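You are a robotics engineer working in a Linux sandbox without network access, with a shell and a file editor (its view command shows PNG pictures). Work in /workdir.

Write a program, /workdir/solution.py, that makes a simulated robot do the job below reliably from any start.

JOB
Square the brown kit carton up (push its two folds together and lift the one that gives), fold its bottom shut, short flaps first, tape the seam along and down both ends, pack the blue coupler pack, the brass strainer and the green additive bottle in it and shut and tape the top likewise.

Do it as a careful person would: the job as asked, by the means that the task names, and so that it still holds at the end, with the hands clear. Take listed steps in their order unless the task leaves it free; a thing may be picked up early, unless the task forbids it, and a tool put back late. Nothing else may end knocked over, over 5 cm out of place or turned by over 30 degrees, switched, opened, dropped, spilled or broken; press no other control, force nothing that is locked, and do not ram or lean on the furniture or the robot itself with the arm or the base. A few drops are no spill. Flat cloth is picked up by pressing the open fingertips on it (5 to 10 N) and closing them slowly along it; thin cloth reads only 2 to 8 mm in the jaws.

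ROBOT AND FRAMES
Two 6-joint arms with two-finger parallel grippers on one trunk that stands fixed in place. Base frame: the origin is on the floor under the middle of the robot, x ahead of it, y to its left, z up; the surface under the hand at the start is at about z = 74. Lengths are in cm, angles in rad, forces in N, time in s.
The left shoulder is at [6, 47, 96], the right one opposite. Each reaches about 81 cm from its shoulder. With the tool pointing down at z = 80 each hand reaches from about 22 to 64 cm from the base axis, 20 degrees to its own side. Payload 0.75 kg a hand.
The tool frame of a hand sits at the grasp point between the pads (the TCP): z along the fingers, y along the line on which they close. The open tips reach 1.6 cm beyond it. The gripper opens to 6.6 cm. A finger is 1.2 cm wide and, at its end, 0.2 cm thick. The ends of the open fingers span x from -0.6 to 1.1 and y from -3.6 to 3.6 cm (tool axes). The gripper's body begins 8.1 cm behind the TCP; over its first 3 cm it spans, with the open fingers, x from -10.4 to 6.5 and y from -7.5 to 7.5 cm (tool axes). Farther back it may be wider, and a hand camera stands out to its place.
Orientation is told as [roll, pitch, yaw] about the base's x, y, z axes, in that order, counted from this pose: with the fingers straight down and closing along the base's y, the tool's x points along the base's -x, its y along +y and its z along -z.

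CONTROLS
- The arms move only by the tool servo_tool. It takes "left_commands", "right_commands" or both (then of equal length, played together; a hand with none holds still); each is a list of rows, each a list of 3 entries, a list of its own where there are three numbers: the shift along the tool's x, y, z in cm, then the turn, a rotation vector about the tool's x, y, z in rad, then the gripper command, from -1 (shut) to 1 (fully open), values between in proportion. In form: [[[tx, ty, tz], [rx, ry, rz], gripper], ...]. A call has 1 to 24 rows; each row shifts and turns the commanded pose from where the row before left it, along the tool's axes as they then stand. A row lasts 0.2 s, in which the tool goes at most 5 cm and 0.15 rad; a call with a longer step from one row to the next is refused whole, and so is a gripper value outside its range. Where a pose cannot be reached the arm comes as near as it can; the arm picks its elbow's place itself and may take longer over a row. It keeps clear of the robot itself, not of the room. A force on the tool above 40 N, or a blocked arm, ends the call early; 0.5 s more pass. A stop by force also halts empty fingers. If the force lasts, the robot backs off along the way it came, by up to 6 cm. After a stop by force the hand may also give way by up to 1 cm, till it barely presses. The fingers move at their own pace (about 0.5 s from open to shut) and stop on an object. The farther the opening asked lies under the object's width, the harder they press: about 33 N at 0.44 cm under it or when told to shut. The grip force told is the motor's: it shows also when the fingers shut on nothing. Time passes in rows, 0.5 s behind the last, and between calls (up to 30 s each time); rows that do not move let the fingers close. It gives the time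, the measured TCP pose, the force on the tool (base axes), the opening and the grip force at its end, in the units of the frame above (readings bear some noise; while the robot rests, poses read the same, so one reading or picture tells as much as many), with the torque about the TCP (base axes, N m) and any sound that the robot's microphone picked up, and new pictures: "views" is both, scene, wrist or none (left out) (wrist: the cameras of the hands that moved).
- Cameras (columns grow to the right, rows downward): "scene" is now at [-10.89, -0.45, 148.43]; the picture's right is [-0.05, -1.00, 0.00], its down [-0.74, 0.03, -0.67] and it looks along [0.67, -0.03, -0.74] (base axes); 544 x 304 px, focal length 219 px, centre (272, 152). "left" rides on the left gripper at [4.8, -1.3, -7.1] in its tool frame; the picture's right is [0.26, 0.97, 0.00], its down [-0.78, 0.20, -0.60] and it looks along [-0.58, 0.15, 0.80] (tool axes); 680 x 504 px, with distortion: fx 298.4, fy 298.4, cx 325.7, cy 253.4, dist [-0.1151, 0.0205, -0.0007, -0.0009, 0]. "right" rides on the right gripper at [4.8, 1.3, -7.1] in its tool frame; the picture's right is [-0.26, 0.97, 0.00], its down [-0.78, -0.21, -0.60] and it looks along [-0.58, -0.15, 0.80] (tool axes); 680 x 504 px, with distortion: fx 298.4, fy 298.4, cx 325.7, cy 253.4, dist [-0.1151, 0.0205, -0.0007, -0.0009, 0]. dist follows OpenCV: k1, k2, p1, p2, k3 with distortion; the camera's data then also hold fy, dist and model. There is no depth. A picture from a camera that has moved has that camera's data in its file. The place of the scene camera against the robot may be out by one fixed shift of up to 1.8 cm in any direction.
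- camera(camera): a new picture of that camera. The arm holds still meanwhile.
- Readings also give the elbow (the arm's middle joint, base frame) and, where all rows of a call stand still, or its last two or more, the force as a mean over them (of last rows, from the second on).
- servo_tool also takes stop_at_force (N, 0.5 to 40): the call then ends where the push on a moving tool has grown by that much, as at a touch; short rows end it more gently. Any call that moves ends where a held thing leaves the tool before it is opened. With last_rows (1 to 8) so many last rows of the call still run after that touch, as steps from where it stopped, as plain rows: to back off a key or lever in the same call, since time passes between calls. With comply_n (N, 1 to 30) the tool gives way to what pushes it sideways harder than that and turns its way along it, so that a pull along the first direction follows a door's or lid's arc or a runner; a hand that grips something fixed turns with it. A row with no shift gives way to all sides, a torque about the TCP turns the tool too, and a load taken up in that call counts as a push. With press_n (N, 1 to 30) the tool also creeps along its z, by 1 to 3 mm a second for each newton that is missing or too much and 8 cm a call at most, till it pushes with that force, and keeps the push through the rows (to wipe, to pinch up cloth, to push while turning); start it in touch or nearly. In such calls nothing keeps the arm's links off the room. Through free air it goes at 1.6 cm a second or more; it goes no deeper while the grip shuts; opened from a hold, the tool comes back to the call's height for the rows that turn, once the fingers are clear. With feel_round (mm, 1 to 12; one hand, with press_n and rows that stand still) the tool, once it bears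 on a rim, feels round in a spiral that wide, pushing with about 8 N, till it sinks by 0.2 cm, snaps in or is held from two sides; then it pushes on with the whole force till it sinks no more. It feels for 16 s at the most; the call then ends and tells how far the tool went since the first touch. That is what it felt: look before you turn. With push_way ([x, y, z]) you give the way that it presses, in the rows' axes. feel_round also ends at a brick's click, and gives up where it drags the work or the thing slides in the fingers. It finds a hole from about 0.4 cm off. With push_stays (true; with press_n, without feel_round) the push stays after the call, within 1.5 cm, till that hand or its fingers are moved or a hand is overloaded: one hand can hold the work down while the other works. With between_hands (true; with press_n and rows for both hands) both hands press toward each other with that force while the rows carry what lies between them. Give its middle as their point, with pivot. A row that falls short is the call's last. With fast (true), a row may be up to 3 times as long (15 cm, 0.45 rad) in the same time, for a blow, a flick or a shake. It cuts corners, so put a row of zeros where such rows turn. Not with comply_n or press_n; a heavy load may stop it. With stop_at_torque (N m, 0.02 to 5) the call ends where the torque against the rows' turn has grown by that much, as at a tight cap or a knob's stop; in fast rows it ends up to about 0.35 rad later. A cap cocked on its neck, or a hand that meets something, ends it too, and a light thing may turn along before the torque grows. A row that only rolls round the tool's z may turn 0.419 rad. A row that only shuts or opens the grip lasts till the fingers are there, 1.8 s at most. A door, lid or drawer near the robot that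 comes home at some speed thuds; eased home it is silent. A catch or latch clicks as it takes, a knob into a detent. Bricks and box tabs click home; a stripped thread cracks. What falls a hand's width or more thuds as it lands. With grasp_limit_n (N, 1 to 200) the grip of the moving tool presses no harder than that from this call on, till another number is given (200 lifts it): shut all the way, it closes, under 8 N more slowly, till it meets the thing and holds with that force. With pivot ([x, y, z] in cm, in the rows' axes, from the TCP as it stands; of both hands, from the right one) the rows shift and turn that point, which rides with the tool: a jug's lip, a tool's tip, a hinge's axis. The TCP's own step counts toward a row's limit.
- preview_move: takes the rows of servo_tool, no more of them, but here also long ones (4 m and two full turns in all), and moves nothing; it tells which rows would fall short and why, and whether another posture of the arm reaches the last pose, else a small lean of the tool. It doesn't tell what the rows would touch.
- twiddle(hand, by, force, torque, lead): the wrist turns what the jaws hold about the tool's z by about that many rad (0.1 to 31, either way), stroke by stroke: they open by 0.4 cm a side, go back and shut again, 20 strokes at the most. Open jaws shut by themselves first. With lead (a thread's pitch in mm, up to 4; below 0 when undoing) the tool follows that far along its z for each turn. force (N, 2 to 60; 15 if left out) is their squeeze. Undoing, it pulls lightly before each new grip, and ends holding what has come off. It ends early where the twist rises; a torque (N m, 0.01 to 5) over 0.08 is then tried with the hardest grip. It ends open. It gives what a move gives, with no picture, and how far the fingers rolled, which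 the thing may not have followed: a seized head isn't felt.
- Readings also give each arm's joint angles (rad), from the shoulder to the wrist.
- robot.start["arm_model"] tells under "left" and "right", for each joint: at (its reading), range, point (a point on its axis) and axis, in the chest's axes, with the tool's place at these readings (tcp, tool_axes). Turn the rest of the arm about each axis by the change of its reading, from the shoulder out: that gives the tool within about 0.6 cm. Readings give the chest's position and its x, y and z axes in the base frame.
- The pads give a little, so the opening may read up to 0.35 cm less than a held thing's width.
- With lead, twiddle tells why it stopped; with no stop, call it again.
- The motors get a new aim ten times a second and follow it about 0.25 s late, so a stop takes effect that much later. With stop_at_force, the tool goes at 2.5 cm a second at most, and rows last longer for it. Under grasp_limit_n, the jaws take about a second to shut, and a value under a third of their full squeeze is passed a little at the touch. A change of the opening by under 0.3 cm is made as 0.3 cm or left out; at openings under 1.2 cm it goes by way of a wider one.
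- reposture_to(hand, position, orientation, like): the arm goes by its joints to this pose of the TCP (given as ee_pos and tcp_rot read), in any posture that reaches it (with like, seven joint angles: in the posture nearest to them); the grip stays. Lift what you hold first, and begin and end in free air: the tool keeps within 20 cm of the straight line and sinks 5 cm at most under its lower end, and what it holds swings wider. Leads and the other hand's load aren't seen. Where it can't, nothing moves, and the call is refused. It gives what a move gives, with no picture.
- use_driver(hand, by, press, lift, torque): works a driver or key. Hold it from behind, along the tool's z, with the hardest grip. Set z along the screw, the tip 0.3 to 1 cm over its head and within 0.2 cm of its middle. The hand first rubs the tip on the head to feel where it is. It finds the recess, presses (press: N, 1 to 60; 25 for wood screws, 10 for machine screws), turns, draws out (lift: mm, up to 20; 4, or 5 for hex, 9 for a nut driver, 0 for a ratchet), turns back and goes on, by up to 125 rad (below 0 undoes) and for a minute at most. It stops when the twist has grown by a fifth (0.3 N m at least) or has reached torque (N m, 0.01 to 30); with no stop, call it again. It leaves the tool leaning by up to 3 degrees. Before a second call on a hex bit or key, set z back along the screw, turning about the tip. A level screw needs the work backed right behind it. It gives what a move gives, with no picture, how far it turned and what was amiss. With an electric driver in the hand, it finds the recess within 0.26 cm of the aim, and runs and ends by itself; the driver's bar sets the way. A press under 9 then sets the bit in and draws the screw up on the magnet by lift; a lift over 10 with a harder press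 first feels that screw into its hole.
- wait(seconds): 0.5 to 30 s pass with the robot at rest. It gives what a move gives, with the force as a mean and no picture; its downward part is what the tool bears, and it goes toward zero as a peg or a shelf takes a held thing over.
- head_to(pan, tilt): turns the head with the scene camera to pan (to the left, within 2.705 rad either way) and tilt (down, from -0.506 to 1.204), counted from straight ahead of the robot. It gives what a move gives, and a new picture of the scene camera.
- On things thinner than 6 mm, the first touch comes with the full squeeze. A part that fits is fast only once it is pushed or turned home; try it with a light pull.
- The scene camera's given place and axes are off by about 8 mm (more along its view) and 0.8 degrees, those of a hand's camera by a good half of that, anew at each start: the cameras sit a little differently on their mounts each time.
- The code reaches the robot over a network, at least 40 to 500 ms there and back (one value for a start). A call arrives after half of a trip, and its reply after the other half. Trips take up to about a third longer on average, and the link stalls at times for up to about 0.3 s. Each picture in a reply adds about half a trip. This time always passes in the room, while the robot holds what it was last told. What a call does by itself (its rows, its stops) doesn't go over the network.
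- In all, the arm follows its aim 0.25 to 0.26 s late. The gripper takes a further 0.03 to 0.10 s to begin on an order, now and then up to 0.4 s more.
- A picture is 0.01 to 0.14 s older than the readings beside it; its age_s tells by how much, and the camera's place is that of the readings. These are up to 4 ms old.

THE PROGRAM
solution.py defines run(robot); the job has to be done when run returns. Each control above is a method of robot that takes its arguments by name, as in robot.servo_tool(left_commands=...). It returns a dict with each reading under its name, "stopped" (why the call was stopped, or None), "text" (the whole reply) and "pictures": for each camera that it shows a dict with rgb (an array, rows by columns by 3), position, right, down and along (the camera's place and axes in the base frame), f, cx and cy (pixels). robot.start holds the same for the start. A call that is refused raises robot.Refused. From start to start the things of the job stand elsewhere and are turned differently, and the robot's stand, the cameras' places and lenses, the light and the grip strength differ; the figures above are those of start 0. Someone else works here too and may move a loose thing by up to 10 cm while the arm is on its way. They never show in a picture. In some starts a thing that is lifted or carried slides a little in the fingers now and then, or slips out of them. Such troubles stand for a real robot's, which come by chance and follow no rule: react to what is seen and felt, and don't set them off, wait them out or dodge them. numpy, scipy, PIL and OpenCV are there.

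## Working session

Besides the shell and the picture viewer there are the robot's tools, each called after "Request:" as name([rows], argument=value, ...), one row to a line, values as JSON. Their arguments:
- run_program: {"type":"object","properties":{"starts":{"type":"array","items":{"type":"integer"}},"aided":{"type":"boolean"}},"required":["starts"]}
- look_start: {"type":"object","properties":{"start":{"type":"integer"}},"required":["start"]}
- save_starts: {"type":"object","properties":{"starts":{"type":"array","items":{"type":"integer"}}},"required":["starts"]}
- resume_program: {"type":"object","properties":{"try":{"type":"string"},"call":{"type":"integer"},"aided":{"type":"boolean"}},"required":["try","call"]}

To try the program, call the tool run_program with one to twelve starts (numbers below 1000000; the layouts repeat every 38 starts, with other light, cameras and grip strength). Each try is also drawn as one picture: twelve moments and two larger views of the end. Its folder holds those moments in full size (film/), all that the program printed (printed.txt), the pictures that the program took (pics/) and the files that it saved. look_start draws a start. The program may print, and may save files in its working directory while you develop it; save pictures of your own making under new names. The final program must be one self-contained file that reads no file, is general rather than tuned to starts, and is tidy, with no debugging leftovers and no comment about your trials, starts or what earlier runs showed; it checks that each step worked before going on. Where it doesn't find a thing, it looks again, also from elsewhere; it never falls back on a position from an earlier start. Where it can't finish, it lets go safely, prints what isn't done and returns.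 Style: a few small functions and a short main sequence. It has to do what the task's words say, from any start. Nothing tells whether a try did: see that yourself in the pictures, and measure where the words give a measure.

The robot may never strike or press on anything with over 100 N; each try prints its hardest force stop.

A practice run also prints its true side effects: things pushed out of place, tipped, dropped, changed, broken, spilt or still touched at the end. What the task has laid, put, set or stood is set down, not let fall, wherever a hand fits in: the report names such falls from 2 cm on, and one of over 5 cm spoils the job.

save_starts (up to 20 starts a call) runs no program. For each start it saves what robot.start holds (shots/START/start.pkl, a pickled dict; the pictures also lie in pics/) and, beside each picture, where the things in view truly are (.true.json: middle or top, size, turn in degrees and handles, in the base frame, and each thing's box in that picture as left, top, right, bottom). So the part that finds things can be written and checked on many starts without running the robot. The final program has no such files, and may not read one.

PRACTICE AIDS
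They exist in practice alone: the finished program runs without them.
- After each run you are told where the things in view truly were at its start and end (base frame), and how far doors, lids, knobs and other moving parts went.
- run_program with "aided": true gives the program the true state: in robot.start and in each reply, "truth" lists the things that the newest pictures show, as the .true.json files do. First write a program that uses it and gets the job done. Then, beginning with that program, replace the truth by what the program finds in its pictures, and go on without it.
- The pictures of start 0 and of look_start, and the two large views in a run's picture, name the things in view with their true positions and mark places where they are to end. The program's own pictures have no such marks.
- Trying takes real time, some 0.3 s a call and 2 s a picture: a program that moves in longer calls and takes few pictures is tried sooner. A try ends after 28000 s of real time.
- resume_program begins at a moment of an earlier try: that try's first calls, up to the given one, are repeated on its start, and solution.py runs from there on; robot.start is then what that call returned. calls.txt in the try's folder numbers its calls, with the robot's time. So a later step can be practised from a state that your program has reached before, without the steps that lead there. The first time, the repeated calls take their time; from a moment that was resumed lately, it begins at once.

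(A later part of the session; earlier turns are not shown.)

Request:
resume_program(try="058_start2", call=107, aided=true)

```text
start 2: the program ran to its end; ended at 436 s after 54 calls; force stops 1, the hardest at 45 N; side effects: none; picture: runs/066_start2/film.png
truly, at the start (base frame, cm): brown kit carton middle [44.3, -7.4, 74.2], turned -65.0 degrees; blue coupler pack middle [35.1, 26.2, 75.7], turned -92.0 degrees; brown kit carton inside top [39.8, -9.5, 81.8], turned -65.0 degrees; brass strainer middle [43.2, 18.4, 75.2], turned 28.0 degrees; green additive bottle middle [54.5, 10.9, 77.9], turned 151.0 degrees; brown kit carton left bottom flap middle [34.7, -7.9, 74.8], turned to 0.0 degrees (shut 90.0, open 0.0); brown kit carton front bottom flap middle [35.8, -11.3, 74.2], turned to 0.0 degrees (shut 90.0, open 0.0); brown kit carton back bottom flap middle [42.0, -24.9, 75.1], turned to 0.0 degrees (shut 90.0, open 0.0); brown kit carton left wall middle [42.8, -4.2, 74.8], turned to 2.0 degrees (shut 90.0, open 0.0); brown kit carton back wall middle [50.5, -21.0, 75.1], turned to 178.0 degrees (shut 90.0, open 0.0); brown kit carton left top flap middle [51.0, -0.5, 74.8], turned to 0.0 degrees (shut 90.0, open 0.0); brown kit carton front top flap middle [52.8, -3.5, 74.2], turned to 0.0 degrees (shut 90.0, open 0.0); brown kit carton back top flap middle [59.1, -17.1, 75.1], turned to 0.0 degrees (shut 90.0, open 0.0); red tape gun middle [46.4, -43.8, 76.9], turned 5.0 degrees
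truly, at the end (base frame, cm): brown kit carton middle [33.7, -10.4, 87.1], turned -60.0 degrees; blue coupler pack middle [35.1, 38.5, 75.7], turned -90.0 degrees; brown kit carton inside top [40.4, -6.6, 92.1], turned -60.0 degrees; green additive bottle middle [56.9, 38.3, 77.9], turned 178.0 degrees; red tape gun middle [37.8, -33.3, 76.9], turned 65.0 degrees; brown kit carton left bottom flap middle [35.0, 2.9, 96.1], turned to -0.0 degrees (shut 90.0, open 0.0); brown kit carton left wall middle [35.0, 2.9, 87.1], turned to 87.9 degrees (shut 90.0, open 0.0); brown kit carton back bottom flap middle [47.3, -3.3, 96.5], turned to 0.0 degrees (shut 90.0, open 0.0); brown kit carton front bottom flap middle [33.7, -10.4, 96.5], turned to 0.1 degrees (shut 90.0, open 0.0); brown kit carton left top flap middle [35.0, 2.9, 78.2], turned to -0.0 degrees (shut 90.0, open 0.0); brown kit carton back wall middle [47.3, -3.3, 87.1], turned to 92.1 degrees (shut 90.0, open 0.0); brown kit carton right wall middle [46.0, -16.5, 87.1], turned to 87.9 degrees (shut 90.0, open 0.0); brown kit carton front top flap middle [33.7, -10.4, 77.8], turned to 0.5 degrees (shut 90.0, open 0.0); brown kit carton back top flap middle [47.3, -3.3, 77.8], turned to 0.1 degrees (shut 90.0, open 0.0); brown kit carton right bottom flap middle [46.0, -16.5, 96.1], turned to 0.1 degrees (shut 90.0, open 0.0)
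truly, parts that move: brown kit carton left bottom flap turns from 90 (shut) to 0 (open) degrees: 0 at the start, 0 to 0 on the way, -0 at the end; brown kit carton front bottom flap turns from 90 (shut) to 0 (open) degrees: 0 at the start, 0 to 0.1 on the way, 0.1 at the end; brown kit carton back bottom flap turns from 90 (shut) to 0 (open) degrees: 0 at the start, 0 to 0 on the way, 0 at the end; brown kit carton left wall turns from 90 (shut) to 0 (open) degrees: 2 at the start, 2 to 87.9 on the way, 87.9 at the end; brown kit carton back wall turns from 90 (shut) to 0 (open) degrees: 178 at the start, 92.1 to 178 on the way, 92.1 at the end; brown kit carton left top flap turns from 90 (shut) to 0 (open) degrees: 0 at the start, 0 to 0 on the way, -0 at the end; brown kit carton front top flap turns from 90 (shut) to 0 (open) degrees: 0 at the start, 0 to 0.5 on the way, 0.5 at the end; brown kit carton back top flap turns from 90 (shut) to 0 (open) degrees: 0 at the start, 0 to 0.1 on the way, 0.1 at the end

 -4.9 -0.9: g [-5.03 -0.84] 39 2.23  ; up [-5.14 -1.31] 50 2.2  ;  [-5.2  -1.33] 50 2.2  ;  [-5.23 -1.38] 50 2.2  ;  [-5.22 -1.43] 50 2.2  ;  [-5.18 -1.42] 51 2.2  ; 
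 -5.7 -0.9: g [-5.89 -0.86] 39 2.2  ; up [-6.04 -1.33] 50 2.17  ;  [-6.   -1.37] 50 2.17  ;  [-6.   -1.34] 50 2.17  ;  [-5.94 -1.38] 50 2.17  ;  [-5.92 -1.31] 50 2.17  ; 
 -4.9 -1.3: g [-5.2  -1.32] 39 2.65  ; up [-5.22 -1.61] 49 2.2  ;  [-5.28 -1.57] 48 2.2  ;  [-5.34 -1.65] 48 2.2  ;  [-5.28 -1.59] 48 2.2  ;  [-5.27 -1.64] 48 2.2  ; 
 -4.9 -0.4: g [-5.28 -0.33] 39 2.25  ; up [-5.32 -0.85] 53 2.17  ;  [-5.29 -0.94] 53 2.17  ;  [-5.29 -0.87] 54 2.17  ;  [-5.27 -0.75] 53 2.17  ;  [-5.24 -0.77] 53 2.17  ;   STOP 159 row 18 (right hand): the force on the tool passed its limit at 45 N (the readings are from after the stop)
FAILED at
  161
  File "solution.py", line 1492, in main
  File "solution.py", line 433, in move
  <run_path>.Stuck: an arm was stopped on its way
```

```bash
cd /workdir; cat mk final; wc -l dev/*.py; ls runs | tail -30
```

```text
#!/usr/bin/env python3
import sys,glob,pickle,base64,py_compile,os
os.chdir('/workdir'); a=sys.argv[1:]; res='RESUME=None\n'
if a and a[0]=='-r':
    _n,_,_s=a[1].partition('.'); d=sorted(glob.glob('runs/%03d_start%s'%(int(_n),_s or '*')))[0]; n=int(a[2]); a=a[3:]
    e=[e for e in pickle.load(open(d+'/log.pkl','rb')) if e.get('n')==n][0]
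    res='RESUME=%r\n'%base64.b64encode(pickle.dumps((n,e['rig']))); print('resume',d,n)
base=open('dev/BASE').read().split()
open('solution.py','w').write(''.join(open(f'dev/{f}.py').read() for f in base+a)+res+'LAST=%s\nHALT=%s\nFIX=%r\n'%(os.environ.get('LAST',12),os.environ.get('HALT',0),os.environ.get('FIX',''))+open('dev/dbg.py').read())
py_compile.compile('solution.py',doraise=True)
if sys.argv[1:2]==['-r'] and not os.environ.get('NODRY'): sys.stdout.flush(); os.system('python3 dev/dry.py %s %s | tail -25'%tuple(sys.argv[2:4]))
#!/bin/bash
cd /workdir; (for f in $(cat dev/BASE); do cat dev/$f.py; done) > solution.py; python3 -m py_compile solution.py; wc solution.py
    52 dev/box.py
    83 dev/cal.py
    10 dev/calls.py
    48 dev/dbg.py
    46 dev/dry.py
    39 dev/e1.py
    15 dev/e10.py
    19 dev/e11.py
    19 dev/e12.py
    15 dev/e13.py
    28 dev/e14.py
    25 dev/e15.py
    35 dev/e16.py
    14 dev/e17.py
     5 dev/e18.py
    30 dev/e19.py
    19 dev/e2.py
    27 dev/e20.py
    19 dev/e21.py
    19 dev/e22.py
    18 dev/e23.py
    14 dev/e24.py
    14 dev/e25.py
    13 dev/e26.py
    24 dev/e3.py
    14 dev/e4.py
    16 dev/e5.py
    31 dev/e6.py
    24 dev/e7.py
    24 dev/e8.py
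    29 dev/e9.py
     8 dev/ed.py
     6 dev/film.py
    97 dev/fit.py
     6 dev/g0.py
    12 dev/gun.py
    14 dev/guncalls.py
   295 dev/job.py
   107 dev/kin.py
    26 dev/main.py
    16 dev/mont.py
   232 dev/mot.py
    53 dev/off.py
   158 dev/pick.py
    16 dev/see.py
     8 dev/snaps.py
    18 dev/tails.py
   273 dev/tape.py
   185 dev/vis.py
  2318 total
045_start19
046_start19
047_start19
048_start19
049_start19
050_start19
051_start19
052_start18
052_start3
052_start30
052_start7
053_start19
053_start30
054_start19
055_start19
056_start19
057_start19
058_start2
058_start3
058_start7
059_start2
060_start2
061_start2
062_start2
063_start2
064_start103
064_start94
065_start103
065_start94
066_start2
```

```bash
cd /workdir; cat dev/tape.py
```

```text
# ---------------------------------------------------------------- taping

ROLLER = np.array([13.75, -5.1, 0])
GUN_EDGES = np.array([[3.4 + 5.25 * np.sin(a), 0.9 - 5.25 * np.cos(a), -2.4, 0, 0, -1] for a in np.linspace(-0.5, 0.7, 6)])
RED_EDGES = np.array([[x, -2.2, 1.4 * s, 0, 0, s] for x in np.linspace(-14.5, -11, 4) for s in (-1, 1)]
                     + [[-15.2, -0.8, z, -0.8, 0.6, 0] for z in (-0.6, 0, 0.6)]
                     + [[3.3 + 3.5 * s * np.sin(a), 0.85 + 3.5 * s * np.cos(a), 2.45, 0, 0, s]
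                        for a in np.linspace(0, 1.2, 6) for s in (-1, 1)])


def handle(tilt=0.68, twist=0.0):
    """The tool frame on the tape gun's handle, in the gun's frame."""
    return frame([-4.9, -1.65, -0.9], turn(X, twist)) @ tool(0, [np.sin(tilt), 0, -np.cos(tilt)], -Y)


def over_gun(rig, G):
    """Joint vector over a gun that lies at G, and the grasp on it, twisted a little where the wrist is at its end."""
    for twist in (0, 0.03, -0.03, 0.06, -0.06, 0.1, -0.1):
        way = [frame(7.5 * Z) @ G @ handle(0.86, twist), G @ handle(twist=twist)]
        joints = np.array([rig.solve('right', T, (postures('right', T) or [REST])[0]) for T in way])
        if np.abs(joints[:, 3]).max() < 3.02 and np.ptp(joints[:, 3]) < 1.5:
            return joints[0], way[1]
    raise Stuck('the tape gun lies out of reach')


def hold(rig, H):
    """Note how the right hand holds the gun: its tool frame in the gun's frame, or None."""
    rig.held = H
    rig.load['right'] = [] if H is None else [(carry(inv(H), [3.3, 0, 0]), 4.2 * Z)]
    rig.point['right'] = TIP if H is None else carry(inv(H), ROLLER)
    rig.hull['right'] = HULL if H is None else np.vstack([HULL, carry(inv(H), block((-15.5, 4, 15.5), (-6.3, 4), (-3, 3)))])


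def take_gun(rig, G):
    """Grasp the gun that lies near G by its handle, once the hand's camera sees it where it is aimed at."""
    rig.grip['right'] = 1
    for _ in range(4):
        rig.travel(views='wrist', right=over_gun(rig, G)[0])
        seen, before = find_thing(rig.views()[0], GUN) or find_thing(rig.look('scene'), GUN), G
        if not seen:
            raise Stuck('the tape gun is not in its place')
        G = seen.frame
        if np.abs((G - before)[:2] * [8, 8, 8, 1]).max() < 1.5:
            break
    above, grasp = over_gun(rig, G)
    rig.move(speed=8, rest=1, right=[above, grasp])
    rig.trim('right')
    rig.jaws(right=0)
    if not 1.6 < rig.width('right') < 2.8:
        raise Stuck('the tape gun was not grasped')
    hold(rig, handle())
    rig.move(speed=6, right=above)


def put_gun_back(rig):
    above, grasp = over_gun(rig, rig.home)
    rig.travel(speed=14, right=above)
    rig.move(speed=6, rest=1, right=frame(0.2 * Z) @ grasp)
    hold(rig, None)
    rig.jaws(right=6.6)
    rig.move(speed=12, right=above)


def tidy_gun(rig):
    """See that the gun lies where it was found, and lay it there again if it doesn't."""
    for _ in range(3):
        rig.travel(left=REST, right=REST)
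        G = search(rig, GUN)
        x, y, yaw = place_of(inv(rig.home) @ G)
        if np.hypot(x, y) < 3.5 and abs(yaw) < 0.35:
            return
        take_gun(rig, G)
        put_gun_back(rig)
    raise Stuck('the tape gun is not back in its place')


def measure_grip(rig):
    """See from the edges of its roll, hub and handle how the upright gun sits in the hand."""
    def contrast(H, image, edges):
        inner, outer = (sample(image, view.pixels(carry(T @ inv(H), edges[:, :3] + s * edges[:, 3:]))) for s in (-0.45, 0.45))
        return np.nan_to_num(inner - outer).mean()

    def fit(pitch, slid, sunk):
        H = frame([slid, 0, sunk]) @ handle(0.68 + pitch)
        unlikely = 0.03 * (abs(pitch) + 0.3 * abs(sunk) + 0.04 * abs(slid))
        return 0.8 * contrast(H, red, RED_EDGES) + 0.2 * contrast(H, warm, GUN_EDGES) - unlikely, H
    view, T = rig.look('scene'), rig.pose('right')
    red, warm = (view.vivid * ((view.hue + 30) % 360 < span) for span in (47, 75))
    best, H = max(itertools.starmap(fit, block(np.linspace(-0.4, 0.4, 55), np.linspace(-3, 1.5, 19), np.linspace(-0.8, 0.8, 9))),
                  key=lambda found: found[0])
    if best < 0.06:
        raise Stuck('the tape gun sits badly in the hand')
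    hold(rig, H)


def seam(rig):
    """The frame on the middle of the seam that is up."""
    return on_table(*rig.carton[:3]) @ frame((HINGE[rig.shape] + 0.55) * Z)


def gun_at(rig, along, z, tilt):
    """The tool frame that has the gun's roller at a place by the seam, its handle tilted ahead by so many degrees."""
    a = np.radians(tilt)
    T = seam(rig) @ tool([along, 0, z], -Y, [np.cos(a), 0, np.sin(a)]) @ frame(-ROLLER) @ rig.held
    return eased('right', T, 59.8, rig.point['right'])


def roll(rig, stops, push=(0, 0, 0), speed=3.5):
    """Take the gun through its stops; gives what was heard: tape rips as it is laid and snaps as it is cut."""
    rig.move(speed=speed, rest=1, push={'right': seam(rig)[:3, :3] @ push}, right=[gun_at(rig, *stop) for stop in stops])
    return rig.heard


def lay(rig, stops, way, force, speed):
    """Roll through the stops, pressing harder wherever the tape isn't heard to take."""
    most = force + 4
    for stop in stops:
        while 'rip' not in roll(rig, [stop], force * way, speed) and force < most:
            force += 2


def start_strip(rig):
    """Stick the tape to the far wall and roll it up onto the seam, passing the edge without pressing."""
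    above = gun_at(rig, 16, 2, 0)
    rig.travel(speed=14, right=rig.solve('right', above, postures('right', above)[0]))
    roll(rig, [(14.8, -5.3, -3)], speed=7)
    measure_grip(rig)
    roll(rig, [(13.5, -5.3, -3)])
    lay(rig, [(12.5, z, -3) for z in (-4.5, -2.4, -0.3)], -X, 5.5, 1.5)
    roll(rig, [(13, 0.2, -3)], speed=1.5)
    roll(rig, [(12.8, 2.4, 3), (10.3, 2.4, 6)])
    lay(rig, [(10.1, 1, 8)], -Z, 7, 2)
    lay(rig, [(7, 1, 8), (4, 1, 8)], -Z, 7, 3.5)


def finish_strip(rig):
    """Roll on along the seam, pass the edge without pressing, and roll down the near wall."""
    lay(rig, [(-1.5, 1.1, 15), (-6.5, 1.1, 30), (-11.4, 1.1, 46)], -Z, 7, 4)
    roll(rig, [(-12.2, 1.4, 48)], speed=2)
    roll(rig, [(-13.9, 1.3, 53), (-13.9, -1.3, 60), (-13.2, -1.3, 60)])
    lay(rig, [(-12.5, -1.4, 60), (-12.5, -5.1, 60)], X, 5.5, 1.5)


def cut_strip(rig):
    """Rock the gun back onto its blade till the tape is heard to part."""
    for z, tilt in ((-5, 50), (-4.8, 43), (-4.5, 37), (-3.8, 37), (-3.5, 50), (-3.2, 38), (-3, 28)):
        clear = max(2.55 * np.cos(np.radians(tilt)) - np.sin(np.radians(tilt)) - 1.2, 0)
        if roll(rig, [(-12.5 - clear, z, tilt)], 5 * X).endswith('snap'):
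            return
    raise Stuck('the tape was not cut')


def lift_gun(rig):
    """Draw the gun off the carton: out from the wall that it is at, up, and away to the right."""
    G = inv(seam(rig)) @ rig.target('right') @ inv(rig.held)
    (along, across, z), tilt = carry(G, ROLLER), np.degrees(np.arctan2(G[0, 0], -G[2, 0]))
    if abs(across) < 10:
        along = 16 * np.sign(along) if z < 0.5 else along
        roll(rig, [(along, z + 1, tilt)])
        away = gun_at(rig, along, 21.5 - HINGE[rig.shape], min(tilt, 30))
        rig.move(speed=12, right=[away, frame([3, -32, 0]) @ away])


def tape(rig):
    """Lay a strip of tape while the left hand holds the long flaps down and makes way for the gun."""
    take_gun(rig, rig.home)
    see(rig)
    start_strip(rig)
    aside = seam(rig) @ tips([-1, 6.5, 0], [0, -0.75, -1], -Z)
    rig.move(speed=7, push={'left': 0 * Z}, left=[frame(2 * Z) @ rig.target('left'), frame(2 * Z) @ aside, aside])
    rig.move(rest=1, push={'left': -18 * Z}, left=aside)
    finish_strip(rig)
    cut_strip(rig)
    lift_gun(rig)
    rig.move(speed=3, push={'left': 0 * Z}, left=frame(Z) @ aside)
    rig.move(left=[frame(3 * Z) @ aside, frame([0, 8, 8]) @ aside])
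    put_gun_back(rig)


def band(view, U, points):
    """How far off the seam the tape passes each of the points; not a number where none is seen."""
    across = np.arange(-6.5, 6.51, 0.25)
    vivid = sample(view.vivid, view.pixels(carry(U, points[:, None] + across[:, None] * Y)))
    middles = across[12:-12]
    windows = np.abs(across - middles[:, None]) < 2.4
    contrast = vivid @ (windows / windows.sum(1)[:, None] - ~windows / (~windows).sum(1)[:, None]).T
    return np.where(contrast.max(1) > 0.05, middles[contrast.argmax(1)], np.nan)


def taped(rig):
    """See whether the tape covers the seam and runs down both end walls."""
    rig.travel(left=REST, right=REST)
    see(rig, bend=0.1)
    S, tail = seam(rig), block([11.4], [0], (-1.4, -3, -4.7))
    front = band(rig.look('scene'), S, np.vstack([block(np.linspace(-10.2, 10.2, 12), [0], [0]), tail * [-1, 1, 1]]))
    rig.travel(views='wrist', right=[gaze('right', carry(S, [22, -12, 15]), carry(S, [11, 0, -3]), 2.0)])
    back = band(rig.views()[0], S, tail)
    rig.travel(right=REST)
    return (np.abs(np.r_[front, back]) < 1.9).all()


def shut(rig):
    """Fold the end of the carton that is up, short flaps first, and tape it."""
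    tidy_gun(rig)
    long_flaps = rig.carton[4::2]
    if long_flaps.min() > 1.4 and taped(rig):
        return
    if long_flaps.max() < 0.35:
        fold_short(rig)
    fold_long(rig)
    tape(rig)
    tidy_gun(rig)
    if not taped(rig):
        raise Stuck('the tape does not cover the seam and both ends')


# ---------------------------------------------------------------- the job

STEPS = (('finding the carton', calibrate, ()),
         ('making room for the carton', make_room, ()),
         ('squaring it up', square_up, (tube,)),
         ('standing it bottom up', stand_up, (tube, upended)),
         ('shutting and taping its bottom', shut, (upended,)),
         ('turning it over', turn_over, (upended, upright)),
         ('spreading its top flaps', spread_flaps, (upright,)),
         ('packing the three things', pack, (upright,)),
         ('shutting and taping its top', shut, (upright,)))


def let_go(rig):
    """Lay down what the hands hold, draw them back and take them out of the way."""
    rig.anchor(*SIDE)
    careful = suppress(Stuck, rig.robot.Refused)
    with careful:
        if rig.held is not None and rig.width('right') > 1.5:
            lift_gun(rig)
            put_gun_back(rig)
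    hold(rig, None)
    for hand in SIDE:
        with careful:
            if rig.grip[hand] == -1 and rig.width(hand) > 1.5:
                low = frame((TABLE + 3 - rig.target(hand)[2, 3]) * Z) @ rig.target(hand)
                rig.attempt(speed=3, stop_at_force=15, **{hand: eased(hand, low)})
        with careful:
            rig.jaws(**{hand: 6.6})
            rig.move(speed=8, **{hand: eased(hand, rig.target(hand) @ frame(-7 * Z))})
    with careful:
        rig.travel(left=REST, right=REST)


def persist(rig, step, shapes):
    """Do a step; after a failure, look at the carton anew and try again."""
    for again in range(4):
        try:
            if again and rig.shape in shapes:
                see(rig, *[(shape, angles) for shape in shapes for angles in FORMS[shape]], bend=0.2)
            step(rig)
            return True
        except (Stuck, rig.robot.Refused) as trouble:
            print('Trouble: %s.' % trouble)
            let_go(rig)
    return False


def run(robot):
    rig = Rig(robot)
    for k, (_, step, shapes) in enumerate(STEPS):
        if not persist(rig, step, shapes):
            print('Not done: %s.' % ', '.join(name for name, _, _ in STEPS[k:]))
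            return
    print('The carton is packed and taped.')
```

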